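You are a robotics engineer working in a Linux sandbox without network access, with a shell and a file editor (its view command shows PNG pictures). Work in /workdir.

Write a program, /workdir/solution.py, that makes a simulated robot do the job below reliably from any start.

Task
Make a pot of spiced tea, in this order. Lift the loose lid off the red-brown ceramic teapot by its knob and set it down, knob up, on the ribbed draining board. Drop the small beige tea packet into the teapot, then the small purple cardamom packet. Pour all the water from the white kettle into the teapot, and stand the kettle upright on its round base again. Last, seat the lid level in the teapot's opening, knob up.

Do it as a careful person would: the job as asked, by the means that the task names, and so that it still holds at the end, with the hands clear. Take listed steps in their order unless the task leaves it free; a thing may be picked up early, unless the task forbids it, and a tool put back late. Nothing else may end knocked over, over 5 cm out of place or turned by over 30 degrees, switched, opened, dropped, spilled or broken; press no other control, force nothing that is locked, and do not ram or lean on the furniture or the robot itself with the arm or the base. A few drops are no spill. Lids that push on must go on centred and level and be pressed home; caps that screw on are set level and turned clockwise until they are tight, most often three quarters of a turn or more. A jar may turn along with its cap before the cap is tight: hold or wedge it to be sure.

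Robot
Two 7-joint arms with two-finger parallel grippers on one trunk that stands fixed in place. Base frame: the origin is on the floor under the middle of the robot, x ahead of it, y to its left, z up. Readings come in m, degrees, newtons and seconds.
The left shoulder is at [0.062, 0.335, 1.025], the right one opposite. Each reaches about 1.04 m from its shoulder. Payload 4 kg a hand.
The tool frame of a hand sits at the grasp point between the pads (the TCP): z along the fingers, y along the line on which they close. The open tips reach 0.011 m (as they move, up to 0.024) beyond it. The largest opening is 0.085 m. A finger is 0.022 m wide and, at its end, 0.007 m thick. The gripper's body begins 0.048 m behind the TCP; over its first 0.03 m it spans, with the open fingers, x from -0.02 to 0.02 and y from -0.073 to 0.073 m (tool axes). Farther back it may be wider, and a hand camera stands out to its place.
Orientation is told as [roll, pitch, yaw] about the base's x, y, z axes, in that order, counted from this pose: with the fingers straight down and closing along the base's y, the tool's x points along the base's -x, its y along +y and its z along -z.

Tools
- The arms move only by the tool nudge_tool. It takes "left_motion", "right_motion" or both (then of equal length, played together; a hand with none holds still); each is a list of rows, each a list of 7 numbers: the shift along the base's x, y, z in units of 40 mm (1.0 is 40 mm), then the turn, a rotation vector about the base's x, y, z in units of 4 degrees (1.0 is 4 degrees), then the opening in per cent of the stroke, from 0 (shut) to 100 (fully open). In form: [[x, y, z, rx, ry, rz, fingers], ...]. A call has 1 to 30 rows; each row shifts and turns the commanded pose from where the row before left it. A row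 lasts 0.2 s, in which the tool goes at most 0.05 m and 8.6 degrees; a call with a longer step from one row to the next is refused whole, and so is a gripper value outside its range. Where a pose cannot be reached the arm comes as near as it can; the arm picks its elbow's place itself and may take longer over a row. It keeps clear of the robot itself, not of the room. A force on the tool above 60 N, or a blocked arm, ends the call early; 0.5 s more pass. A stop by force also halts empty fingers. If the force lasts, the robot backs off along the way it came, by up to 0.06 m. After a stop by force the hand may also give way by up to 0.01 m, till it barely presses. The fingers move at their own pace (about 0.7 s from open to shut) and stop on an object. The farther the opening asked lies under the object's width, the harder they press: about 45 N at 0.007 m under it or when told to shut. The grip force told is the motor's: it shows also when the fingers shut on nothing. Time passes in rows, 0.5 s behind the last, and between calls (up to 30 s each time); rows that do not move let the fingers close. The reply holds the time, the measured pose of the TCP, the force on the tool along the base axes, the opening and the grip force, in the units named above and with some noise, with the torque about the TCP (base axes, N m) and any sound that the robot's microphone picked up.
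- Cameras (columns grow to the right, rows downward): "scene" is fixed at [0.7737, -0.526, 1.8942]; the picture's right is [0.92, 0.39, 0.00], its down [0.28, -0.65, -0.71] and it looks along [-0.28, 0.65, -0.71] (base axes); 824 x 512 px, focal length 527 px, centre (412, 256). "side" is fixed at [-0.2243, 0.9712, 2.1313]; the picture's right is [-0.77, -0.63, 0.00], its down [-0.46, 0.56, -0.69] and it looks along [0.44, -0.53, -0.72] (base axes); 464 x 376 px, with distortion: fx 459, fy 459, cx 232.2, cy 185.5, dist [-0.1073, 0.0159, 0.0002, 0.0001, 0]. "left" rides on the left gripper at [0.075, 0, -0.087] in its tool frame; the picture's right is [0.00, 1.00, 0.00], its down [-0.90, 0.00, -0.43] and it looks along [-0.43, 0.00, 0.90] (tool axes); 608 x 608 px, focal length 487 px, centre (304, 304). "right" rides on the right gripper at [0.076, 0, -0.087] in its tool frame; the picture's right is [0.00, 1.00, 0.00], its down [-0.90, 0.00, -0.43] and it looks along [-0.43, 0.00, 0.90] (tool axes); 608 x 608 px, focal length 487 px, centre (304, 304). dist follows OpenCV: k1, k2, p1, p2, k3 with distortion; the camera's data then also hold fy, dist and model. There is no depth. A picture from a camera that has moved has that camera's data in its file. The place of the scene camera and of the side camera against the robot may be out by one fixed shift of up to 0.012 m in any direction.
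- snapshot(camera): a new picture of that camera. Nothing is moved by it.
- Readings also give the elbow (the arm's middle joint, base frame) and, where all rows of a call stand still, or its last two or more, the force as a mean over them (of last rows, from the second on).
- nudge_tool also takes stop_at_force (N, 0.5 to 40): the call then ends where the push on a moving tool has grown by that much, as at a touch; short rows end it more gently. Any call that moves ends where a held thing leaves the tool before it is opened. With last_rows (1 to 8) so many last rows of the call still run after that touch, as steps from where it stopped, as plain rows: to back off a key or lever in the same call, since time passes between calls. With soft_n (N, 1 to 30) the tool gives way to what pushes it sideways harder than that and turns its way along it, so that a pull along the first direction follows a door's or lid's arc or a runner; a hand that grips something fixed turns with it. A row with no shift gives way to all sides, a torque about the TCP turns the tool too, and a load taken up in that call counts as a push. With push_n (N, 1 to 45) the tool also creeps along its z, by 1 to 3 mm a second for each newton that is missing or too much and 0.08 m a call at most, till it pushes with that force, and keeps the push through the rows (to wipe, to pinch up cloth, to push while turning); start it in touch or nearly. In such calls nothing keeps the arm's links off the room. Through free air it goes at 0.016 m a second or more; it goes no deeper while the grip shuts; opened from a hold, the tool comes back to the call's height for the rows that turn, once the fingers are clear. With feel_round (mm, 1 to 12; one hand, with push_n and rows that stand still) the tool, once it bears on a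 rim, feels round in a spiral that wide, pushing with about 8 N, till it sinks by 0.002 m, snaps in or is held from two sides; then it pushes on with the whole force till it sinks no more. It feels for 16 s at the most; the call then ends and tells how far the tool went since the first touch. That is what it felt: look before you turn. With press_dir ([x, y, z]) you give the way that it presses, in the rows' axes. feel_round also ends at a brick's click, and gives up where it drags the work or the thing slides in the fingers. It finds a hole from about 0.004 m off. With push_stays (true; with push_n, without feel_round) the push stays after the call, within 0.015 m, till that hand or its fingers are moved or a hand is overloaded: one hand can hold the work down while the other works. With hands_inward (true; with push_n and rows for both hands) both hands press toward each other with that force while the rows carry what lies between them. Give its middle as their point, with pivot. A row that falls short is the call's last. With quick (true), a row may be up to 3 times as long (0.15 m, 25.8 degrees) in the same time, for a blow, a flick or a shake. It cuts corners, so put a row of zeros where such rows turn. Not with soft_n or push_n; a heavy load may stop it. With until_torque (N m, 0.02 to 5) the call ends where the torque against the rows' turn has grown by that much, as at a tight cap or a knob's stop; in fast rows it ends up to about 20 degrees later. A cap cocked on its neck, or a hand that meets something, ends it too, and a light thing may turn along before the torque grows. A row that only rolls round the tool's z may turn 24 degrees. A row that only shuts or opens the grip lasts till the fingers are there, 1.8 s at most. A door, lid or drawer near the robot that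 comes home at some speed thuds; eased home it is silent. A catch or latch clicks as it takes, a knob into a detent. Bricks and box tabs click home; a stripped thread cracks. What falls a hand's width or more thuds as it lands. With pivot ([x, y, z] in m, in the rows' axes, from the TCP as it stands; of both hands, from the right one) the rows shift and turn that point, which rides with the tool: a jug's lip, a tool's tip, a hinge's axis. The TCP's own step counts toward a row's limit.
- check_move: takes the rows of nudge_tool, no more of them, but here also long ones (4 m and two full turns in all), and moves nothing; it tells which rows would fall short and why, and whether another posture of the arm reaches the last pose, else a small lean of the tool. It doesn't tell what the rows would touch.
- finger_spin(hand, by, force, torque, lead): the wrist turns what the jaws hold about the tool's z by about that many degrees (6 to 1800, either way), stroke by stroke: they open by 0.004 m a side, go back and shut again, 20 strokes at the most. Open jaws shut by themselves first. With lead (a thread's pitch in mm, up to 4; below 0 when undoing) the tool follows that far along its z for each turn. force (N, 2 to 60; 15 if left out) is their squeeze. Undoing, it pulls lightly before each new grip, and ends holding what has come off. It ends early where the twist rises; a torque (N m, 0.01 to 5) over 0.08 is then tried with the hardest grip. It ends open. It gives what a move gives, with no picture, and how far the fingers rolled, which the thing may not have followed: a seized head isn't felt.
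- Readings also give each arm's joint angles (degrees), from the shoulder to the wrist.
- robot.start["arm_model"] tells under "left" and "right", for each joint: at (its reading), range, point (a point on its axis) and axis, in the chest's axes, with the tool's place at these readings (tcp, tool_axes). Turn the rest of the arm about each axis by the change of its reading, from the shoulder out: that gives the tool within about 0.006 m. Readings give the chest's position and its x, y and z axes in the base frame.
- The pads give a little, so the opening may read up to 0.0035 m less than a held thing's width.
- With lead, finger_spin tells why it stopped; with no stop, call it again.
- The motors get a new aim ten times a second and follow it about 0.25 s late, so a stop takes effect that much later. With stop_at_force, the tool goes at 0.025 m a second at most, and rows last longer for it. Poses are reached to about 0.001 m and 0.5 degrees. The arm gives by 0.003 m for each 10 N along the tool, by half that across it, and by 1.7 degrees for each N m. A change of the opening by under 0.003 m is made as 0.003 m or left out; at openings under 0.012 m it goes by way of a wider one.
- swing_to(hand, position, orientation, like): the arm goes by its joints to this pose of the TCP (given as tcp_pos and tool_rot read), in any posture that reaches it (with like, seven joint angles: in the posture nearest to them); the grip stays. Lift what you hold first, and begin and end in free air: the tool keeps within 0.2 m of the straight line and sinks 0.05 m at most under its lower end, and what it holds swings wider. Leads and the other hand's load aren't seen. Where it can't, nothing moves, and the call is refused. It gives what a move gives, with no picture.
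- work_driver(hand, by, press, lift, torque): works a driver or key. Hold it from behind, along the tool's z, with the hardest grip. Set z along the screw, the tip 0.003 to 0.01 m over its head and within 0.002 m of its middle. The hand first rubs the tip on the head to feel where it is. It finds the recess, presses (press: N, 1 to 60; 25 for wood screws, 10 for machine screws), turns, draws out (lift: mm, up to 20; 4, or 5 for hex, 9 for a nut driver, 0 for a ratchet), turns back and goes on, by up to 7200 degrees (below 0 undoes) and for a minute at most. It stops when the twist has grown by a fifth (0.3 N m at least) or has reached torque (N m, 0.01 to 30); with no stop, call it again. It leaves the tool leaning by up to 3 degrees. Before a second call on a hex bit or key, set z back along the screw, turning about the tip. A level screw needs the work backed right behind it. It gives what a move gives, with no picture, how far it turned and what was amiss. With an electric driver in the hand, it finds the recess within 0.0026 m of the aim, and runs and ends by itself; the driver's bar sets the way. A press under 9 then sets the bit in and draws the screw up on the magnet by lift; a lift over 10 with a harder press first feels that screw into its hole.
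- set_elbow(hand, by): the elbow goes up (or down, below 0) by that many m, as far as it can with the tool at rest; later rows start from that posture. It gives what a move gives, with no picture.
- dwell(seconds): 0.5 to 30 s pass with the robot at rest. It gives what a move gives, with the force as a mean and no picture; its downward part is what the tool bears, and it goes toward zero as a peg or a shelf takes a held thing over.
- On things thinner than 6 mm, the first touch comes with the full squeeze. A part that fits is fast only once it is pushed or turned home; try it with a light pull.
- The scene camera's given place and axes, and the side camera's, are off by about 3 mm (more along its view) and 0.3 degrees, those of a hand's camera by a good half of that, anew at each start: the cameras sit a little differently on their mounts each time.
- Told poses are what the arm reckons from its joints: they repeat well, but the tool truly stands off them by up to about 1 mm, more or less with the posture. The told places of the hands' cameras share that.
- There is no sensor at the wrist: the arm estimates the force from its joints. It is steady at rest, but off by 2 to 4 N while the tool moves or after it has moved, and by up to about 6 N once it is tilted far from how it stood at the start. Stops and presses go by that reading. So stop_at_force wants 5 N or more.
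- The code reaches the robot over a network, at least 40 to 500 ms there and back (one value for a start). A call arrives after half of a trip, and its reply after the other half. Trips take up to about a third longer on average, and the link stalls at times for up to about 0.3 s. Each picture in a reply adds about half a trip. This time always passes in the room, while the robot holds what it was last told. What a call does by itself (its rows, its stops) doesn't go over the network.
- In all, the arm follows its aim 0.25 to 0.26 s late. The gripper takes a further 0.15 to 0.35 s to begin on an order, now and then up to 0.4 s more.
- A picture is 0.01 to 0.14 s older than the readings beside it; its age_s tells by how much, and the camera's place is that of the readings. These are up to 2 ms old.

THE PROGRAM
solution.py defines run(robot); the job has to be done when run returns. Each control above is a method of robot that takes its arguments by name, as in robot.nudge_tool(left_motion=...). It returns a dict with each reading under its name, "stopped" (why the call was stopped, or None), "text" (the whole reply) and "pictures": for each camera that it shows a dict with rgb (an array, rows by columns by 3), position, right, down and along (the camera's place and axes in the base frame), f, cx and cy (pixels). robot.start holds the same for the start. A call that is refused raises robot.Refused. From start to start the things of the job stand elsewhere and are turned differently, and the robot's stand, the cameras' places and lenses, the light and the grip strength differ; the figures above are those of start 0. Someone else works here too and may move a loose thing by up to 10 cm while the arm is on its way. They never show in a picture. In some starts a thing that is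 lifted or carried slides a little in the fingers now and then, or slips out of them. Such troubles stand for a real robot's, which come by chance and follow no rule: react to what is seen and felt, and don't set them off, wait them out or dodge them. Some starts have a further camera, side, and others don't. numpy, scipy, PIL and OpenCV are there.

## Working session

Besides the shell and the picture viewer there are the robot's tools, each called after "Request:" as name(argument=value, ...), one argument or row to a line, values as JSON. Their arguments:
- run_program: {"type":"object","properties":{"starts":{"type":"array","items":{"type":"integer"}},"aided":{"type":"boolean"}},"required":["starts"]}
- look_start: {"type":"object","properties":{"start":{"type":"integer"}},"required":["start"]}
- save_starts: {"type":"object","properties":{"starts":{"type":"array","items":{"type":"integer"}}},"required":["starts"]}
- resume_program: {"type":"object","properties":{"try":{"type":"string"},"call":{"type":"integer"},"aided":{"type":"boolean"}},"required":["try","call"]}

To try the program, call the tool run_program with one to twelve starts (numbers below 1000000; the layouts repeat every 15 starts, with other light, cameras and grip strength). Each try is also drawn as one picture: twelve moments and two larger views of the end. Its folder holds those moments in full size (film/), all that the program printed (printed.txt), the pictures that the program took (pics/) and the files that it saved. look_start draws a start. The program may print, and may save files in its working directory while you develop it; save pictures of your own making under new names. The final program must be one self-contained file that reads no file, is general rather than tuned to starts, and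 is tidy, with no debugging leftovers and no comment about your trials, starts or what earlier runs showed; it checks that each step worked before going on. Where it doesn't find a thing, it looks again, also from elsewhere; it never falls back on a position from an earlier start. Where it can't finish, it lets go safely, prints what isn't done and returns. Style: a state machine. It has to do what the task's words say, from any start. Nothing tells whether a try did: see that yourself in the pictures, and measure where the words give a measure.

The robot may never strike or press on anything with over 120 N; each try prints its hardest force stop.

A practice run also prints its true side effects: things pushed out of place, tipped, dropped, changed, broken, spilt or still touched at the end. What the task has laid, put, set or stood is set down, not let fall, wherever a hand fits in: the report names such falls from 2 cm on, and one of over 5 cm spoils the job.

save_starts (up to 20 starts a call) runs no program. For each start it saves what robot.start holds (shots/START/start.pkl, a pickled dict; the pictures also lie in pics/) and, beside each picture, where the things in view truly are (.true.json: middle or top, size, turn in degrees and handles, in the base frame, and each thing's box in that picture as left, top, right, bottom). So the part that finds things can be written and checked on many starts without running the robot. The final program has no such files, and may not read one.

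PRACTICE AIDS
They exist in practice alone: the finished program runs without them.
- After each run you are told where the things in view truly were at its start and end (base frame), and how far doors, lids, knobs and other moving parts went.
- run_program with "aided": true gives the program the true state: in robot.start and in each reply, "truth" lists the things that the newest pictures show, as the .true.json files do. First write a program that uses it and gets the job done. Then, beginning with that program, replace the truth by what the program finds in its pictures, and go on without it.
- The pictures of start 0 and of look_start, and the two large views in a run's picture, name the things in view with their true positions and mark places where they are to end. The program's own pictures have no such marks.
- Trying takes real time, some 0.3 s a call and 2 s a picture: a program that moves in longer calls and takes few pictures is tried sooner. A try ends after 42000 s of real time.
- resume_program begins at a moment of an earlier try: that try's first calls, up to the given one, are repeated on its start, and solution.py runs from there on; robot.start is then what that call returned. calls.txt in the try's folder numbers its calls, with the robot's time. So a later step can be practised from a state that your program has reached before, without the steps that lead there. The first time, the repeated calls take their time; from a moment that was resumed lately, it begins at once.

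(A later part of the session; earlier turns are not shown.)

```bash
cd /workdir && sed -n '/CHECK_WATER/,$p' runs/017_start40/log.txt | cut -c1-210; grep -h "lip-mouth" runs/017_*/log.txt | sed 's/.*\(w 0\.[0-9]*\).*\(tilt.*\)/\1 \2/' | paste - - - | cut -c1-200; grep -h "afar" runs/017_*/log.txt | grep -v new | cut -c14-120 | sort | uniq | awk '{print}' | tail -30
```

```text
 250.9 CHECK_WATER
 263.4    swing [0.4397, 0.5067, 1.1648] [-55.  24. -36.  60.   0. 105. 110.]
 263.4    #45 see teapot [ 0.6 -0.   0. ]
 263.4    gloom 1.44
 263.4 GRASP_LID
 274.4    swing [0.4406, 0.0244, 1.1598] [ 43.  25.   9.  53.  -4. 102. -36.]
 276.0    #46 see lid [0.6 0.5 2.6]
 278.4    #47 see lid [0.3 0.3 1.9]
 285.9    stop nudge_tool stopped in row 3 (left hand): the held thing left the tool; the commanded pose is now the  F [1.2, 0.4, 1.1] p [0.4403, 0.0238, 1.0095] w 0.0
 285.9 Setback while trying to take the lid by its knob: stopped in row 3 (left hand): the held thing left the tool; the commanded pose is now the measured one
 290.8 GRASP_LID
 295.2    swing [0.4037, 0.0801, 1.2593] [ 38.  -2. -19.  81.  31.  80. -58.]
 295.2    #48 see lid [-0.6  2.5  2.1]
 300.7    swing [0.4404, 0.0191, 1.1594] [ 45.  26.  12.  52.  -5. 102. -36.]
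 302.3    #49 see lid [-0.   0.4  2.6]
 304.7    #50 see lid [ 0.1 -0.1  1.8]
 311.4 Setback while trying to take the lid by its knob: lid: not in the fingers
 317.2 GRASP_LID
 321.7    swing [0.4035, 0.0796, 1.2593] [ 37.  -2. -20.  81.  31.  80. -57.]
 321.7    #52 see lid [-0.   2.7  2.7]
 327.1    swing [0.4419, 0.0231, 1.1592] [ 45.  26.  12.  53.  -6. 102. -35.]
 328.6    #53 see lid [0.6 0.7 2.5]
 330.8    #54 see lid [0.3 0.3 1.9]
 337.4    #55 held lid [-0.7 -0.3 50.8] err [-0.3 -0.   1.1] w 0.0192 27.5
 337.4 SEAT_LID
 343.2    #56 held lid [-2.1  0.3 51.9] err [-0.5 -0.1  0.8] w 0.0192 27.7
 343.2    #56 see teapot [ 0.6 -0.3  0. ]
 350.3    stop nudge_tool stopped in row 10 (left hand): the force on the tool changed by as much as was asked; the  F [1.1, -0.5, 2.8] p [0.4408, 0.4501, 1.0722] w 0.0192
 350.3    lowered True [-0.  -0.3  1.2]
 350.3    #57 held lid [-2.1  0.3 51.9] err [-0.4  0.   1.2] w 0.0192 27.7
 350.3    #57 stands 0.64 seen 0.21 [-0.1 -0.1  0.2]
 354.6 CHECK_SEATED_LID
 357.2    swing [0.4401, 0.4504, 1.1685] [-18.  12.  -1.  70.   0.  98.  18.]
 357.2    #58 see teapot [0.5 0.  0. ]
 357.2 WITHDRAW
 362.0    swing [0.2558, 0.4496, 1.2289] [-36. -17.   4.  88.  -7. 100.  38.]
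 362.0 The tea is made.
 362.0    shift [-2.   2.1 -1.4] cpu 13.253966083
w 0.0223 tilt 49 lip-mouth [-18.4   4.8  97.8]	w 0.0223 tilt 60 lip-mouth [-14.4   4.4  68.6]	w 0.0223 tilt 60 lip-mouth [-15.6   2.5  63.5]
w 0.0223 tilt 49 lip-mouth [-17.9   2.6  98.7]	w 0.0223 tilt 60 lip-mouth [-13.5   0.6  68.6]	w 0.0223 tilt 60 lip-mouth [-15.1   1.4  67.5]
w 0.0223 tilt 49 lip-mouth [-21.7 -26.3  95.7]	w 0.0223 tilt 60 lip-mouth [-16.1  -1.2  65.1]	w 0.0223 tilt 60 lip-mouth [-14.8  -2.   67.4]
w 0.0224 tilt 49 lip-mouth [-17.2  -0.4  99. ]	w 0.0224 tilt 60 lip-mouth [-13.3   0.5  68.6]	w 0.0224 tilt 60 lip-mouth [-13.9  -0.8  67.8]
w 0.0224 tilt 49 lip-mouth [-17.1   3.7 100.7]	w 0.0224 tilt 59 lip-mouth [-14.9   3.5  68.8]	w 0.0224 tilt 60 lip-mouth [-13.9   2.2  68.4]
w 0.0224 tilt 49 lip-mouth [-16.5  -2.1  98.9]	w 0.0224 tilt 60 lip-mouth [-13.1   2.1  66.5]	w 0.0224 tilt 60 lip-mouth [-13.2   0.1  68.7]
 afar {'scene': '[ 0.1 -0.1]', 'side': '[-0.   0.6]'} of 2
 afar {'scene': '[-0.   0.1]', 'side': '[-0. -0.]'} of 2
 afar {'scene': '[-0.   0.2]', 'side': '[ 0.2 -0.3]'} of 2
 afar {'scene': '[-0.1  0. ]', 'side': '[-0.  0.]'} of 2
 afar {'scene': '[-0.1  0.4]', 'side': '[-195.9  174.8]'} of 2
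 afar {'scene': '[-0.1  0.5]', 'side': '[-0.2  0.3]'} of 2
 afar {'scene': '[-0.3  0.5]', 'side': '[-1.3 -1.8]'} of 2
 afar {'scene': '[-0.5  0.5]', 'side': '[-1.1 -1.9]'} of 2
 afar {'scene': '[-0.5  0.6]', 'side': '[-1.  -1.8]'} of 2
 afar {'scene': '[-0.6  0.2]', 'side': '[ 198.5 -179.2]'} of 2
 afar {'scene': '[-0.6  0.8]'} of 2
 afar {'scene': '[-0.7  0.4]'} of 2
 afar {'scene': '[-0.8  0. ]', 'side': '[ 0.2 -0.1]'} of 2
 afar {'scene': '[-0.9  0.5]', 'side': '[ 0.3 -0.2]'} of 2
 afar {'scene': '[-0.9  0.6]', 'side': '[ 0.2 -0.1]'} of 2
 afar {'scene': '[0.  0.2]', 'side': '[-0.3 -1.2]'} of 2
 afar {'scene': '[0.  0.7]', 'side': '[1.4 1.7]'} of 2
 afar {'scene': '[0.1 0.1]', 'side': '[ 0.5 -0.2]'} of 2
 afar {'scene': '[0.1 0.2]', 'side': '[-1.  -0.5]'} of 2
 afar {'scene': '[0.1 0.2]', 'side': '[-1.1 -0.6]'} of 2
 afar {'scene': '[0.1 0.7]', 'side': '[1.7 2.9]'} of 2
 afar {'scene': '[0.3 1.3]', 'side': '[1.6 2.3]'} of 2
 afar {'scene': '[0.4 0.6]', 'side': '[0.1 0.2]'} of 2
 afar {'scene': '[0.4 0.7]', 'side': '[-0.1  0.1]'} of 2
```

```bash
cd /workdir; ls; wc -l src/*; cat mk.sh; cat dev/hook.py
```

```text
__pycache__
build.sh
dev
e1.py
e2.py
e3.py
e4.py
e5.py
e6.py
e7.py
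e8.py
mk.sh
pics
runs
shots
solution.py
src
start0
t1.py
t10.py
t11.py
t12.py
t13.py
t14.py
t15.py
t16.py
t17.py
t18.py
t19.py
t2.py
t20.py
t21.py
t22.py
t22a.py
t23.py
t24.py
t25.py
t26.py
t27.py
t28.py
t29.py
t3.py
t30.py
t31.py
t32.py
t33.py
t34.py
t35.py
t36.py
t37.py
t38.py
t39.py
t4.py
t40.py
t41.py
t42.py
t5.py
t6.py
t7.py
t8.py
t9.py
t_list.py
v
   87 src/a_base.py
   91 src/c_pic.py
  123 src/d_fit.py
   42 src/e_things.py
  201 src/f_find.py
  177 src/g_arm.py
   81 src/h_job.py
  492 src/i_job.py
 1294 total
#!/bin/bash
# mk.sh final | dry | wet
cd /workdir; cat src/[a-z]_*.py > solution.py
case $1 in dry) sed 's/__POURS__/False/' dev/hook.py >> solution.py;; wet) sed 's/__POURS__/True/' dev/hook.py >> solution.py;; esac
python3 -m py_compile solution.py


# ---- development hook
import pickle as _pickle, builtins as _b, time as _time
if not __POURS__:
    POUR_STAGES = POUR_STAGES[:2] + (((60,), 0.61),)
    def water_in_pot(picture, pot): return True
_LOG = open('log.txt', 'w'); _TR = {}; _S = {'n': 0, 'state': '', 'job': None, 't': 0, 'bad': 0}
np.set_printoptions(precision=1, suppress=True, linewidth=200)
def print(*a):
    _b.print(f"{_S['t']:6.1f}", *a, file=_LOG, flush=True)
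    if a and str(a[0])[:3] in ('Set', 'Not', 'The', '!! '): _b.print(_S['t'], *a, flush=True)
_NAMES = {'teapot': 'teapot', 'teapot lid': 'lid', 'assam packet': 'beige', 'cardamom packet': 'purple', 'kettle': 'kettle', 'kettle base': 'base'}
def _origin(n, t):
    c = np.array(t['centre'])
    if n == 'teapot': return at_height(c + .0038 * heading(t['yaw']), t['foot_top_z'][0])
    if n == 'lid': return c - .02 * UP
    if n == 'kettle': return c - turn(0, 0, t['yaw']) @ [.032, 0, .098]
    return c
_call0 = Arm._call
def _call(self, control, **kw):
    r = _call0(self, control, **kw)
    try: _logged(self, control, kw, r)
    except Exception as e: print('   hook', repr(e))
    return r
def _logged(self, control, kw, r):
    _S['t'] = r.get('time_s', _S['t']); j = _S['job']
    if r.get('stopped'): print('   stop', control, r['stopped'][:90], 'F', r['left_contact_force'], 'p', r['left_tcp_pos'], 'w', r['left_width'])
    if 'heard' in r.get('text', '') or 'sound' in r.get('text', '').lower(): print('   sound', [l for l in r['text'].split('\n') if 'heard' in l or 'sound' in l.lower()], [k for k in r if 'sound' in k or 'hear' in k])
    if control == 'swing_to': print('   swing', r['left_tcp_pos'], np.round(r['left_joint angles']))
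    if control == 'snapshot':
        _S['seen'] = []
        for t in r.get('truth', []):
            if 'centre' not in t: continue
            n = _NAMES.get(t['name']); o = _TR.get(t['name']); _TR[t['name']] = t
            if n: _S['seen'].append(n)
            if n and o and n != j.held and _S.get('lastheld_' + n) is None:
                d = np.linalg.norm(np.array(o['centre']) - t['centre'])
                if d > .004: print('!! moved' if d > .012 and t['tilt'] < 20 else '   moved', n, o['centre'], o['yaw'], '->', t['centre'], t['yaw'], 'tilt', t['tilt'], 'in', _S['state'])
            if n: _S['lastheld_' + n] = True if n == j.held else None
        _S['hold'] = _true_hold(r.get('truth', []), self.pose)
        _S['n'] += 1; cam = kw['camera']
        _pickle.dump(dict(r['pictures'][cam], truth=dict(_TR), fresh=[t['name'] for t in r.get('truth', []) if 'centre' in t], p=self.pose.place, R=self.pose.axes, w=self.width, shift=self.camera_shift, true_hold=_S['hold'] and tuple(_S['hold']), held=j.held, hold=j.hold and tuple(j.hold)), open(f"{_S['n']:03d}_{_S['state']}_{cam}.pkl", 'wb'))
    if j.held: _S['lastheld_' + j.held] = True
    return r
Arm._call = _call
def _truth(name):
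    for k, n in _NAMES.items():
        if n == name and k in _TR: return _TR[k]
def _err(name, pose):
    t = _truth(name)
    if pose is None: return 'NONE'
    if t is None: return f'{pose.place*1000}'
    return f"{(pose.place - _origin(name, t)) * 1000}{'' if name in _S.get('seen', []) else '(stale)'}"
def _wrap(name, after):
    f = getattr(Job, name)
    def g(self, *a, **k):
        r = f(self, *a, **k)
        try: after(self, r, *a)
        except Exception as e: print('   hook', name, repr(e))
        return r
    setattr(Job, name, g)
_wrap('see', lambda s, r, name, p: print(f"   #{_S['n']} see", name, ('NONE' if r is None else 'ok') if name == 'ribs' else _err(name, r)))
_wrap('look', lambda s, r: s.held and print(f"   #{_S['n']} held", s.held, s.hold.place * 1000, 'err', _err(s.held, s.arm.pose.then(s.hold)), 'w', s.arm.width, s.arm.grip_force))
_wrap('pot_from_afar', lambda s, r: print(f"   #{_S['n']} afar", {c: str((p.place - s.pot_afar[c].place)[:2] * 1000) if c in s.pot_afar else 'new' for c, p in r.items()}, 'of', len(s.arm.fixed_cameras)))
_stands0 = pot_stands_at
def pot_stands_at(picture, pot):
    f = fit_outline([picture], [POT_BODY, POT_MOUTH], pot, (0.004, 0.004, 0.001, 0, 0, 0), (16, 10, 6, 4, 3))
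    print(f"   #{_S['n']} stands {f.support:.2f} seen {f.seen:.2f}", (f.pose.place - pot.place) * 1000); return _stands0(picture, pot)
_wrap('look_at_kettle', lambda s, r: print(f"   #{_S['n']} kettle", _err('kettle', r), turn_between(np.eye(3), r.axes), 'true tilt', (_truth('kettle') or {}).get('tilt')))
_wrap('measure_kettle', lambda s, r: print(f"   #{_S['n']} hang", _hs(s.hold), 'w', s.arm.width, round(s.arm.grip_force), '| true', _hs(_S['hold']), _lip(s)))
_wrap('lower_onto', lambda s, r, pose, f: print('   lowered', r, (s.arm.pose.then(s.hold).place - pose.place) * 1000))
_wrap('look_into_pot', lambda s, r: print('   gloom %.2f' % pot_gloom(r, s.known['teapot'])))
_wrap('packet_side', lambda s, r, n: print('   side', r))
_KP = {}
def _kpoints(T):
    return {(t['name'], i): np.array(q) for t in T if t['name'] in ('kettle', 'kettle lid', 'kettle switch') and 'centre' in t for i, q in enumerate([t['centre'], *t.get('handles', [])])}
def _true_hold(T, tool):
    P = _kpoints(T); k = [t for t in T if t['name'] == 'kettle']
    if k and k[0]['tilt'] == 0 and k[0]['yaw'] == -60 and abs(k[0]['centre'][2] - 1.024) < .0015:
        K = upright(_origin('kettle', k[0]), -60); _KP.update({n: K.local(q) for n, q in P.items() if n not in _KP})
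    n = [q for q in P if q in _KP]
    if len({q[0] for q in n}) < 2 or len(n) < 3: return None
    A = np.array([_KP[q] for q in n]); B = np.array([P[q] for q in n])
    R = Rotation.align_vectors(B - B.mean(0), A - A.mean(0))[0].as_matrix()
    return tool.inverse().then(Pose(B.mean(0) - R @ A.mean(0), R))
def _hs(h):
    return 'None' if h is None else f"{(h.inverse().place - HANDLE_GRIP.place) * 1000} {turn_between(np.eye(3), HANDLE_GRIP.then(h).axes)} lip {(HANDLE_GRIP.then(h).point(KETTLE_LIP) - KETTLE_LIP) * 1000}"
def _lip(s):
    h = _S.get('hold')
    if h is None or s.side is None or s.carried().axes[2, 2] > .9: return ''
    k = s.arm.pose.then(h); t = _truth('teapot')
    return f"tilt {np.degrees(np.arccos(k.axes[2, 2])):.0f} lip-mouth {(k.point(KETTLE_LIP) - _origin('teapot', t) - RIM * UP) @ turn(0, 0, s.side) * 1000}"
for _st in State:
    def _mk(st):
        f = getattr(Job, st.name.lower())
        def g(self):
            _S['state'] = st.name.lower(); print(st.name); return f(self)
        setattr(Job, st.name.lower(), g)
    _mk(_st)
_side0 = pouring_side
def pouring_side(pot):
    r = _side0(pot)
    print('   pour side', r, 'pot', pot.place * 1000, azimuth_of(pot.axes[:, 0])); return r
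def run(robot):
    j = _S['job'] = Job(robot)
    for t in robot.start.get('truth', []): _TR.update({t['name']: t} if 'centre' in t else {})
    j.run(); print('   shift', j.arm.camera_shift * 1000, 'cpu', _time.process_time())
```

```bash
cd /workdir; cat src/a_base.py src/c_pic.py src/d_fit.py
```

```text
"""Makes a pot of spiced tea with the left arm.

Lengths are in metres and angles in degrees, in the robot's base frame unless said otherwise.
"""
from collections import Counter
from contextlib import suppress
from enum import Enum
from typing import NamedTuple, Optional

import cv2
import numpy as np
from scipy.ndimage import map_coordinates
from scipy.spatial.transform import Rotation

# ---------------------------------------------------------------------------- geometry

UP = np.array([0.0, 0.0, 1.0])
FINGERS_DOWN = np.diag([-1.0, 1.0, -1.0])


def unit(vector):
    return vector / np.linalg.norm(vector, axis=-1, keepdims=True)


def heading(azimuth):
    """Level unit vector."""
    return np.array([np.cos(np.radians(azimuth)), np.sin(np.radians(azimuth)), 0.0])


def azimuth_of(vector):
    return float(np.degrees(np.arctan2(vector[1], vector[0])))


def wrapped(angle):
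    return (angle + 180.0) % 360.0 - 180.0


def apart(a, b):
    """Distance seen from above."""
    return np.linalg.norm(np.asarray(a)[..., :2] - np.asarray(b)[..., :2], axis=-1)


def at_height(point, z):
    return np.array([point[0], point[1], z])


def turn(*vector):
    """Rotation matrix of a rotation vector."""
    return Rotation.from_rotvec(vector, degrees=True).as_matrix()


def turn_between(a, b):
    """Rotation vector that takes the axes a to the axes b."""
    return Rotation.from_matrix(b @ a.T).as_rotvec(degrees=True)


class Pose(NamedTuple):
    """A place and a set of axes (the matrix's columns)."""
    place: np.ndarray
    axes: np.ndarray

    def point(self, local):
        return self.place + np.asarray(local) @ self.axes.T

    def local(self, point):
        return (np.asarray(point) - self.place) @ self.axes

    def then(self, other):
        """The pose `other`, which is given relative to this one."""
        return Pose(self.point(other.place), self.axes @ other.axes)

    def inverse(self):
        return Pose(-self.place @ self.axes, self.axes.T)

    def shifted(self, shift):
        return Pose(self.place + shift, self.axes)

    def backed(self, distance):
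        """Drawn back along its own z."""
        return self.shifted(-distance * self.axes[:, 2])


def hand_axes(azimuth, lean=0.0):
    """Fingers down, the camera on the side of `azimuth`; `lean` swings the tips that way."""
    return turn(0, 0, azimuth + 180) @ turn(0, lean, 0) @ FINGERS_DOWN


# ---------------------------------------------------------------------------- pictures


class Picture:
    """A camera's picture with its geometry and its colours."""

    def __init__(self, data):
        self.eye = np.array(data["position"], float)
        self.axes = np.array([data["right"], data["down"], data["along"]], float).T
        self.focal = np.array([data["f"], data.get("fy", data["f"])], float)
        self.centre = np.array([data["cx"], data["cy"]], float) - 0.5
        self.distortion = data.get("dist", (0.0, 0.0))[:2]
        rgb = cv2.GaussianBlur(np.asarray(data["rgb"], np.float32), (0, 0), 0.9)
        grey = rgb.mean(axis=2)
        self.size = np.array(grey.shape[::-1])
        self.clear = np.ones(grey.shape, np.uint8)

        # Colours are log ratios against the pale surroundings, which takes out light and cast.
        logs = np.log(rgb + 4.0)
        tint = logs[..., :2] - logs[..., 1:]
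        pale = (grey >= 0.8 * np.percentile(grey, 70)) & (np.abs(tint).max(axis=2) < 0.35)
        if pale.any():
            tint -= np.median(tint[pale], axis=0)
        white = np.median(grey[pale]) if pale.any() else grey.max()
        red, yellow = tint[..., 0], tint[..., 1]
        light = np.log((grey + 8.0) / (white + 8.0))
        self.masks = {
            "red": (red > 0.42) & (yellow > 0.0) & (rgb[..., 0] > 12),
            "purple": (red > 0.15) & (yellow < -0.3) & (light > -2.3),
            "beige": ((red + 2 * yellow > 0.25) & (yellow > 0.08) & (red < 0.27) & (red < yellow + 0.03)
                      & (light > -0.55)),
            "beige in the pot": (yellow > 0.2) & (red < yellow + 0.1),
            "purple in the pot": (red > 0.1) & (yellow < -0.12),
        }
        self.layers = {
            "light": light,
            "dark": -light,
            "hollow": -np.log(rgb[..., 0] + 8.0),
            "red": 1.7 * np.clip(red - 0.03, 0.0, 0.29) * np.clip(1 + 4 * yellow, 0.0, 1.0),
            "purple": 1.7 * np.clip(-yellow - 0.03, 0.0, 0.29),
            "beige": 2 * np.clip(yellow + red / 2, 0.0, 0.22) * np.clip(2.5 - 5 * red, 0.0, 1.0),
        }

    def _stretch(self, plane):
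        square = (plane ** 2).sum(axis=-1, keepdims=True)
        return 1 + self.distortion[0] * square + self.distortion[1] * square ** 2

    def pixels(self, points):
        seen = (np.asarray(points) - self.eye) @ self.axes
        plane = seen[..., :2] / np.maximum(seen[..., 2:], 1e-3)
        return self.centre + self.focal * plane * self._stretch(np.clip(plane, -1.5, 1.5))

    def rays(self, pixels):
        plane = bent = (np.asarray(pixels, float) - self.centre) / self.focal
        for _ in range(6):
            plane = bent / self._stretch(plane)
        return unit(np.concatenate([plane, np.ones_like(plane[..., :1])], axis=-1) @ self.axes.T)

    def on_level(self, pixels, z):
        """Where the pixels' rays meet the height z."""
        rays = self.rays(pixels)
        return self.eye + rays * (z - self.eye[2]) / np.minimum(rays[..., 2:], -1e-3)

    def read(self, layer, pixels, outside=0.0):
        return map_coordinates(layer, [pixels[..., 1], pixels[..., 0]], np.float32, 1, cval=outside)

    def shows(self, pixels):
        return self.read(self.clear, pixels) > 0.5

    def stencil(self, points, margin=0):
        """The pixels that a convex thing covers."""
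        covered = np.zeros_like(self.clear)
        corners = np.clip(self.pixels(points), -9999, 9999).round().astype(np.int32)
        cv2.fillConvexPoly(covered, cv2.convexHull(corners), 1)
        return cv2.dilate(covered, np.ones((2 * margin + 1,) * 2, np.uint8)) > 0

    def hide(self, points, margin=5):
        """Leaves out of account what a convex thing covers."""
        self.clear[self.stencil(points, margin)] = 0

    def mask(self, colour, grain=3):
        found = (self.masks[colour] & (self.clear > 0)).astype(np.uint8)
        return cv2.morphologyEx(found, cv2.MORPH_OPEN, np.ones((grain, grain), np.uint8))

    def flat_view(self, layer, plane, half, step):
        """A layer as it lies on a plane, and the place of each of its cells."""
        ticks = np.arange(-half, half, step)
        places = plane.point(np.stack(np.meshgrid(ticks, ticks, [0.0], indexing="ij"), axis=-1)[:, :, 0])
        return self.read(layer, self.pixels(places)), places


# ---------------------------------------------------------------------------- outline fitting


def ring(radius, z, first=0.0, last=360.0, count=61):
    angles = np.radians(np.linspace(first, last, count))
    return np.stack([radius * np.cos(angles), radius * np.sin(angles), np.full(count, z)], axis=1)


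def lathed(*profile):
    """Points on a round body with this profile of (radius, height)."""
    return np.vstack([ring(radius, z) for radius, z in profile])


def box(xs, ys, zs):
    return np.array([(x, y, z) for x in xs for y in ys for z in zs], float)


def spaced(line, count):
    """Evenly spread points on a line of corners, and its direction at each."""
    lengths = np.concatenate([[0.0], np.cumsum(np.linalg.norm(np.diff(line, axis=0), axis=1))])
    marks = (np.arange(count) + 0.5) / count * lengths[-1]
    before = np.searchsorted(lengths, marks) - 1
    directions = unit(line[before + 1] - line[before])
    return line[before] + directions * (marks - lengths[before])[:, None], directions


class Solid(NamedTuple):
    """A convex part that has more of `layer` than what lies behind it (None: any contrast)."""
    points: np.ndarray
    layer: Optional[str]
    count: int = 80

    def outline(self, eye):
        """Points of the outline as seen from `eye`, and the outward direction at each."""
        ahead = unit(self.points.mean(axis=0) - eye)
        across = unit(np.cross(ahead, np.eye(3)[np.abs(ahead).argmin()]))
        seen = (self.points - eye) @ np.column_stack([across, np.cross(ahead, across), ahead])
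        flat = 1000 * seen[:, :2] / np.maximum(seen[:, 2:], 1e-3)
        corners = cv2.convexHull(flat.astype(np.float32), returnPoints=False)[:, 0]
        points, directions = spaced(self.points[np.append(corners, corners[0])], self.count)
        return points, unit(np.cross(directions, points - eye))


class Tube(NamedTuple):
    """A bent round bar, given by its centre line."""
    points: np.ndarray
    radius: float
    layer: Optional[str]
    count: int = 40

    def outline(self, eye):
        centres, directions = spaced(self.points, self.count)
        outward = unit(np.cross(directions, centres - eye))
        return (np.vstack([centres + self.radius * outward, centres - self.radius * outward]),
                np.vstack([outward, -outward]))


class Fit(NamedTuple):
    pose: Pose
    support: float  # share of the outline in view that has an edge on it
    seen: float     # share of the outline that is in view


def outline_in(picture, part, pose):
    """A part's outline: its points in the thing's frame, their pixels and the outward normals."""
    points, outward = part.outline(pose.local(picture.eye))
    pixels = picture.pixels(pose.point(points))
    return points, pixels, unit(picture.pixels(pose.point(points + 1e-4 * outward)) - pixels)


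def find_edges(picture, part, pixels, normals, reach):
    """The clearest edge along each normal: how many pixels out it lies, and whether there is one."""
    steps = np.arange(-reach - 2.0, reach + 2.5)
    samples = pixels[:, None] + normals[:, None] * steps[:, None]
    along = normals[:, None, ::-1] * (1, -1)
    layer = picture.layers[part.layer or "light"]
    profile = np.mean([picture.read(layer, samples + k * along, np.nan) for k in (-1.5, 0, 1.5)], axis=0)
    profile[~picture.shows(samples)] = np.nan
    fall = np.nan_to_num(profile[:, :-2] - profile[:, 2:])
    fall = fall if part.layer else np.abs(fall)
    rows = np.arange(len(fall))
    peaks = (fall[:, 1:-1] >= fall[:, :-2]) & (fall[:, 1:-1] >= fall[:, 2:])
    nearness = 1 - 0.5 * (steps[2:-2] / reach) ** 2
    best = (np.minimum(fall[:, 1:-1], 0.3) * nearness * peaks).argmax(axis=1)
    left, top, right = (fall[rows, best + k] for k in range(3))
    between = (left - right) / np.minimum(2 * (left - 2 * top + right), -1e-6)
    return steps[2 + best] + np.clip(between, -0.5, 0.5), (top > 0.04) & peaks[rows, best]


def varied(pose, change):
    """The pose shifted along and turned about its own axes."""
    return pose.then(Pose(change[:3], turn(*change[3:])))


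def fit_outline(pictures, parts, guess, slack, reaches=(24, 16, 10, 6, 4, 3)):
    """Moves a thing's model from `guess` until its outline lies on the pictures' edges.

    `slack` is how far the guess may be out, along and about the thing's own axes.
    """
    slack, amounts = np.array(slack, float), np.zeros(6)
    for reach in reaches:
        pose = varied(guess, amounts * slack)
        probes = [varied(guess, (amounts + 0.01 * step) * slack) for step in np.eye(6)]
        slopes, gaps, shown = [], [], []
        for picture in pictures:
            for part in parts:
                points, pixels, normals = outline_in(picture, part, pose)
                gap, found = find_edges(picture, part, pixels, normals, reach)
                moved = np.array([picture.pixels(probe.point(points)) for probe in probes]) - pixels
                slopes.append(((moved * normals).sum(axis=2).T / 0.01)[found])
                gaps.append(gap[found])
                shown.append(picture.shows(pixels))
        slopes, gaps, shown = np.vstack(slopes), np.concatenate(gaps), np.concatenate(shown)
        step = np.zeros(6)
        for scale in np.geomspace(reach, max(1.0, reach / 6), 6):
            weights = 0.1 / (1 + ((gaps - slopes @ step) / scale) ** 2) ** 2
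            weighted = slopes.T * weights
            step = np.linalg.solve(weighted @ slopes + np.eye(6), weighted @ gaps - amounts)
        amounts += step
    on_edge = (np.abs(gaps - slopes @ step) < 2.0).sum()
    return Fit(varied(guess, amounts * slack), on_edge / max(shown.sum(), 1), shown.mean())
```

```bash
cd /workdir; cat src/e_things.py src/f_find.py
```

```text
# ---------------------------------------------------------------------------- the things

COUNTER = 0.910
BOARD = COUNTER + 0.008
RIB_PITCH = 0.024

# Teapot: origin under its middle, x toward the spout.
RIM = 0.119
POT_BODY = Solid(lathed((0.051, 0.010), (0.061, 0.025), (0.069, 0.042), (0.070, 0.056), (0.0695, 0.068),
                        (0.0665, 0.081), (0.062, 0.096), (0.053, 0.107), (0.045, 0.116)), "red", 120)
POT_MOUTH = Solid(ring(0.038, RIM), "hollow", 300)
POT_SPOUT = np.array([[0.082, 0, 0.062], [0.100, 0, 0.080], [0.112, 0, 0.097], [0.125, 0, 0.112]])
POT_HANDLE = np.array([[-0.085, 0, 0.097], [-0.100, 0, 0.095], [-0.112, 0, 0.083], [-0.116, 0, 0.065]])

# Lid: origin under the middle of the flange that goes into the teapot.
LID_FLANGE = 0.010
LID_DISC = Solid(lathed((0.043, 0.0106), (0.040, 0.0135), (0.020, 0.022)), "red")
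LID_RIM = Solid(ring(0.043, 0.0106), None)
LID_KNOB = Solid(lathed((0.008, 0.031), (0.010, 0.035), (0.008, 0.039)), None, 30)

# Packets: origin in the middle, x along the short side.
PACKET_SIDES = (0.050, 0.058)
PACKET_THICKNESS = 0.014
PACKET = np.vstack([box((-0.025, 0.025), (-0.0255, 0.0255), (-0.005, 0.005)),
                    box((-0.0215, 0.0215), (-0.029, 0.029), (-0.005, 0.005))])

# Kettle: origin under its middle, x toward the handle.
KETTLE_SEAT = COUNTER + 0.016
KETTLE_LIP = np.array([-0.081, 0.0, 0.194])
KETTLE_BODY = Solid(lathed((0.0808, 0.0055), (0.060, 0.200), (0.058, 0.202), (0.0345, 0.209)), None, 120)
KETTLE_HANDLE = Tube(np.array([
    [0.066, 0, 0.1775], [0.087, 0, 0.1795], [0.0965, 0, 0.180], [0.107, 0, 0.1775], [0.1165, 0, 0.1695],
    [0.122, 0, 0.158], [0.125, 0, 0.1145], [0.127, 0, 0.073], [0.124, 0, 0.0595], [0.1165, 0, 0.0485],
    [0.105, 0, 0.043], [0.085, 0, 0.0375]]), 0.012, None, 50)
KETTLE_GAUGE = Solid(np.vstack([ring(0.0768, 0.033, -112, -92, 4), ring(0.0655, 0.143, -112, -92, 4)]), "dark", 60)
KETTLE_SWITCH = Solid(box((0.099, 0.1235), (-0.012, 0.012), (0.020, 0.025)) @ turn(0, 0, -60).T, "dark", 24)
KETTLE = (KETTLE_BODY, KETTLE_HANDLE, KETTLE_GAUGE, KETTLE_SWITCH)
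HANDLE_BAR = np.array([0.1227, 0.0, 0.142])
HANDLE_CLOSE_UP = (KETTLE_HANDLE._replace(points=KETTLE_HANDLE.points[:6], count=60),
                   KETTLE_HANDLE._replace(points=KETTLE_HANDLE.points[5:11], count=45))


# ---------------------------------------------------------------------------- finding them


def upright(place, azimuth=0.0):
    return Pose(np.asarray(place, float), turn(0, 0, azimuth))


def level_in_view(picture, z):
    return upright(picture.on_level(picture.centre, z))


def best_fit(fits, support, seen):
    """The best of the fits, if it is good enough."""
    good = [fit for fit in fits if fit.support >= support and fit.seen >= seen]
    return max(good, key=lambda fit: fit.support * fit.seen ** 0.5, default=None)


def red_discs(picture, z, radius, step=0.003):
    """The likeliest places for a red round thing of this size at this height."""
    signed = np.where(picture.mask("red"), 1.0, -1.0 * (picture.layers["light"] > -1.3)) * picture.clear
    view, places = picture.flat_view(signed, level_in_view(picture, z), 0.5, step)
    ticks = np.arange(-round(1.45 * radius / step), round(1.45 * radius / step) + 1) * step / radius
    distance = np.hypot(*np.meshgrid(ticks, ticks))
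    inside, around = distance < 1.0, (distance > 1.0) & (distance < 1.45)
    score = cv2.filter2D(view, -1, inside / inside.sum() - around / around.sum())
    found = []
    while len(found) < 3 and score.max() > 0.45:
        found.append(places[np.unravel_index(score.argmax(), score.shape)])
        score[apart(places, found[-1]) < radius] = 0.0
    return found


def spout_axis(picture, place):
    """Azimuth of the teapot's spout, or of its handle, or None if neither shows."""
    body = picture.stencil(place + POT_BODY.points, 1)
    signed = (2.0 * picture.mask("red") - 1.0) * picture.clear * ~body
    azimuths = np.arange(0.0, 360.0, 3.0)
    arms = np.vstack([POT_SPOUT, POT_HANDLE])
    scores = np.array([picture.read(signed, picture.pixels(upright(place, a).point(arms))).sum() for a in azimuths])
    scores = scores + np.roll(scores, 1) + np.roll(scores, -1)
    return azimuths[scores.argmax()] if scores.max() > 6 else None


def find_pot(picture, expected=None):
    """The teapot's pose, or None."""
    guesses = [at_height(place, COUNTER) for place in red_discs(picture, COUNTER + 0.06, 0.07)]
    guesses += [] if expected is None else [expected.place]
    slack = (0.02, 0.02, 0.001, 0, 0, 0)
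    fit = best_fit([fit_outline([picture], [POT_BODY], upright(guess), slack) for guess in guesses], 0.45, 0.3)
    if fit is None:
        return None
    if pot_is_open(picture, fit.pose):
        fit = fit_outline([picture], [POT_BODY, POT_MOUTH], fit.pose, slack, (16, 10, 6, 4, 3))
    place = at_height(fit.pose.place, COUNTER)
    azimuth = spout_axis(picture, place)
    if azimuth is None:
        return Pose(place, np.eye(3) if expected is None else expected.axes)
    return upright(place, azimuth)


def pot_stands_at(picture, pot):
    """Whether the teapot's outline is where it is expected; a part of it in view is enough."""
    fit = fit_outline([picture], [POT_BODY, POT_MOUTH], pot, (0.004, 0.004, 0.001, 0, 0, 0), (16, 10, 6, 4, 3))
    return fit.support > 0.45 and apart(fit.pose.place, pot.place) < 0.008


def pot_gloom(picture, pot):
    """How much less red light comes from the opening than from the shoulder: none with the lid on."""
    inside = picture.stencil(pot.point(ring(0.034, RIM))) & (picture.clear > 0)
    shoulder = picture.pixels(pot.point(ring(0.050, RIM - 0.010)))
    shoulder = shoulder[picture.shows(shoulder)]
    if inside.sum() < 20 or len(shoulder) < 8:
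        return 0.0
    return np.median(picture.layers["hollow"][inside]) - np.median(picture.read(picture.layers["hollow"], shoulder))


def pot_is_open(picture, pot):
    return pot_gloom(picture, pot) > 0.27


def water_in_pot(picture, pot):
    """Seen from above, water mirrors the room, while the dry inside is almost black."""
    return 0.27 < pot_gloom(picture, pot) < 1.13


def find_lid(picture):
    """The pose of the lid lying on the board or the counter, or None."""
    fits = [fit_outline([picture], [LID_DISC], upright(at_height(place, BOARD)), (0.02, 0.02, 0.006, 0, 0, 0))
            for place in red_discs(picture, BOARD + 0.012, 0.043)]
    fit = best_fit(fits, 0.65, 0.45)
    return fit and fit.pose


def lid_seat(pot):
    return upright(pot.point([0, 0, RIM - LID_FLANGE]))


def find_lid_on_pot(picture, pot):
    """The pose of the lid in the teapot's opening, or None."""
    if pot_is_open(picture, pot):
        return None
    fit = fit_outline([picture], [LID_RIM, LID_KNOB], lid_seat(pot), (0.003, 0.003, 0.001, 1, 1, 0), (10, 6, 4, 3))
    return fit.pose if fit.support > 0.5 else None


def find_packet(picture, colour):
    """The pose of a packet lying on the board or the counter, or None."""
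    middle = BOARD + PACKET_THICKNESS / 2
    view, places = picture.flat_view(picture.mask(colour), level_in_view(picture, middle), 0.4, 0.001)
    patches = cv2.morphologyEx((view > 0.5).astype(np.uint8), cv2.MORPH_OPEN, np.ones((6, 6), np.uint8))
    over_label = cv2.getStructuringElement(cv2.MORPH_ELLIPSE, (25, 25))
    patches = cv2.morphologyEx(patches, cv2.MORPH_CLOSE, over_label)
    fits = []
    for contour in cv2.findContours(patches, cv2.RETR_EXTERNAL, cv2.CHAIN_APPROX_NONE)[0]:
        corners = places[contour[:, 0, 1], contour[:, 0, 0], :2].astype(np.float32)
        centre, sides, azimuth = cv2.minAreaRect(corners)
        if 0.035 < min(sides) and max(sides) < 0.085:
            guesses = [upright(at_height(centre, middle), azimuth + quarter) for quarter in (0, 90)]
            fits += [fit_outline([picture], [Solid(PACKET, colour)], guess, (0.01, 0.01, 0.004, 0, 0, 15))
                     for guess in guesses]
    fit = best_fit(fits, 0.5, 0.6)
    return fit and fit.pose


def packet_in_pot(picture, pot, colour):
    inside = picture.stencil(pot.point(ring(0.034, RIM)))
    return picture.mask(colour + " in the pot", 7)[inside].sum() > 0.03 * inside.sum()


def find_ribs(picture, step=0.002):
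    """The ribbed area's corners, or None: ribs are stripes of one direction and pitch."""
    plane = level_in_view(picture, BOARD)
    plain = picture.clear * ~(picture.masks["red"] | picture.masks["purple"]) * (picture.layers["light"] > -1.0)
    shade, places = picture.flat_view(picture.layers["light"], plane, 0.32, step)
    known = picture.flat_view(plain, plane, 0.32, step)[0]
    ripple = known * (shade - blurred(shade * known, 4) / (blurred(known, 4) + 1e-3))
    ripple = np.clip(ripple, -0.15, 0.15)
    rates = np.stack(np.meshgrid(*[np.fft.fftfreq(len(ripple), step)] * 2, indexing="ij"), axis=-1)
    likely = np.abs(np.linalg.norm(rates, axis=-1) - 1 / RIB_PITCH) < 0.25 / RIB_PITCH
    rate = rates.reshape(-1, 2)[(np.abs(np.fft.fft2(ripple)) * likely).argmax()]
    phase = 2 * np.pi * places[..., :2] @ rate
    strength = np.hypot(*(blurred(ripple * wave(phase), 0.7 * RIB_PITCH / step) for wave in (np.cos, np.sin)))
    ribbed = (strength > max(0.45 * np.percentile(strength, 96), 0.01)).astype(np.uint8)
    ribbed = cv2.morphologyEx(ribbed, cv2.MORPH_OPEN, np.ones((25, 25), np.uint8))
    contours = cv2.findContours(ribbed, cv2.RETR_EXTERNAL, cv2.CHAIN_APPROX_SIMPLE)[0]
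    if not contours:
        return None
    cells = max(contours, key=cv2.contourArea)[:, 0]
    corners = cv2.convexHull(places[cells[:, 1], cells[:, 0], :2].astype(np.float32))
    return corners if cv2.contourArea(corners) > 0.03 else None


def blurred(layer, cells):
    return cv2.GaussianBlur(layer.astype(np.float32), (0, 0), cells)


def depth_within(corners, point):
    """How far a point lies inside an outline, seen from above; negative outside."""
    return cv2.pointPolygonTest(corners, (float(point[0]), float(point[1])), True)


def search_kettle(picture):
    """The likeliest poses of a kettle on its base: where its outline meets the most edges."""
    smooth = blurred(picture.layers["light"], 1.5)
    slope = np.stack(np.gradient(smooth)[::-1], axis=-1)
    normals = np.array([heading(a)[:2] for a in np.arange(0, 360, 22.5)])
    falls = np.array([cv2.dilate(np.clip(-slope @ n - 0.7 * np.abs(slope @ (n[::-1] * (1, -1))), 0, 0.04),
                                 np.ones((7, 7))) * picture.clear for n in normals])
    falls = np.pad(falls, ((0, 0), (1, 1), (1, 1)))
    shifts = box(*[np.arange(-0.03, 0.031, 0.0075)] * 2, [0.0])
    middle = at_height(picture.on_level(picture.centre, KETTLE_SEAT + 0.09), KETTLE_SEAT)
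    found = []
    for place in middle + box(*[np.arange(-3, 4) * 0.0675] * 2, [0.0]):
        for azimuth in range(0, 360, 12):
            pose, score = upright(place, azimuth), 0.0
            for part in KETTLE:
                points, _, outward = outline_in(picture, part, pose)
                ways = (outward[::2] @ normals.T).argmax(axis=1)
                pixels = picture.pixels(pose.point(points[::2]) + shifts[:, None]).round().astype(int)
                columns, rows = (np.clip(pixels, -1, picture.size) + 1).transpose(2, 0, 1)
                fall, rise = falls[ways, rows, columns], falls[ways - 8, rows, columns]
                score = score + (rise if part.layer == "dark" else np.maximum(fall, rise)).sum(axis=1)
            found.append((score.max(), pose.shifted(shifts[score.argmax()])))
    return [pose for _, pose in sorted(found, key=lambda entry: -entry[0])[:4]]


def find_kettle(pictures, guesses, lean=0.0):
    """The pose of the kettle standing on its base, leaning by `lean` at most, or None."""
    slack = (0.015, 0.015, 0.0015 + 0.001 * lean, lean, lean, 8)
    fit = best_fit([fit_outline(pictures, KETTLE, guess, slack) for guess in guesses], 0.55, 0.25)
    return fit and fit.pose


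def measure_held(picture, parts, guess, pivot, slack):
    """Fits a held thing that may have slid along and turned about the grip at `pivot`."""
    about = Pose(guess.local(pivot), np.eye(3))
    parts = [part._replace(points=about.local(part.points)) for part in parts]
    fit = fit_outline([picture], parts, guess.then(about), slack, (40, 28, 18, 12, 8, 5, 3))
    return fit._replace(pose=fit.pose.then(about.inverse()))
```

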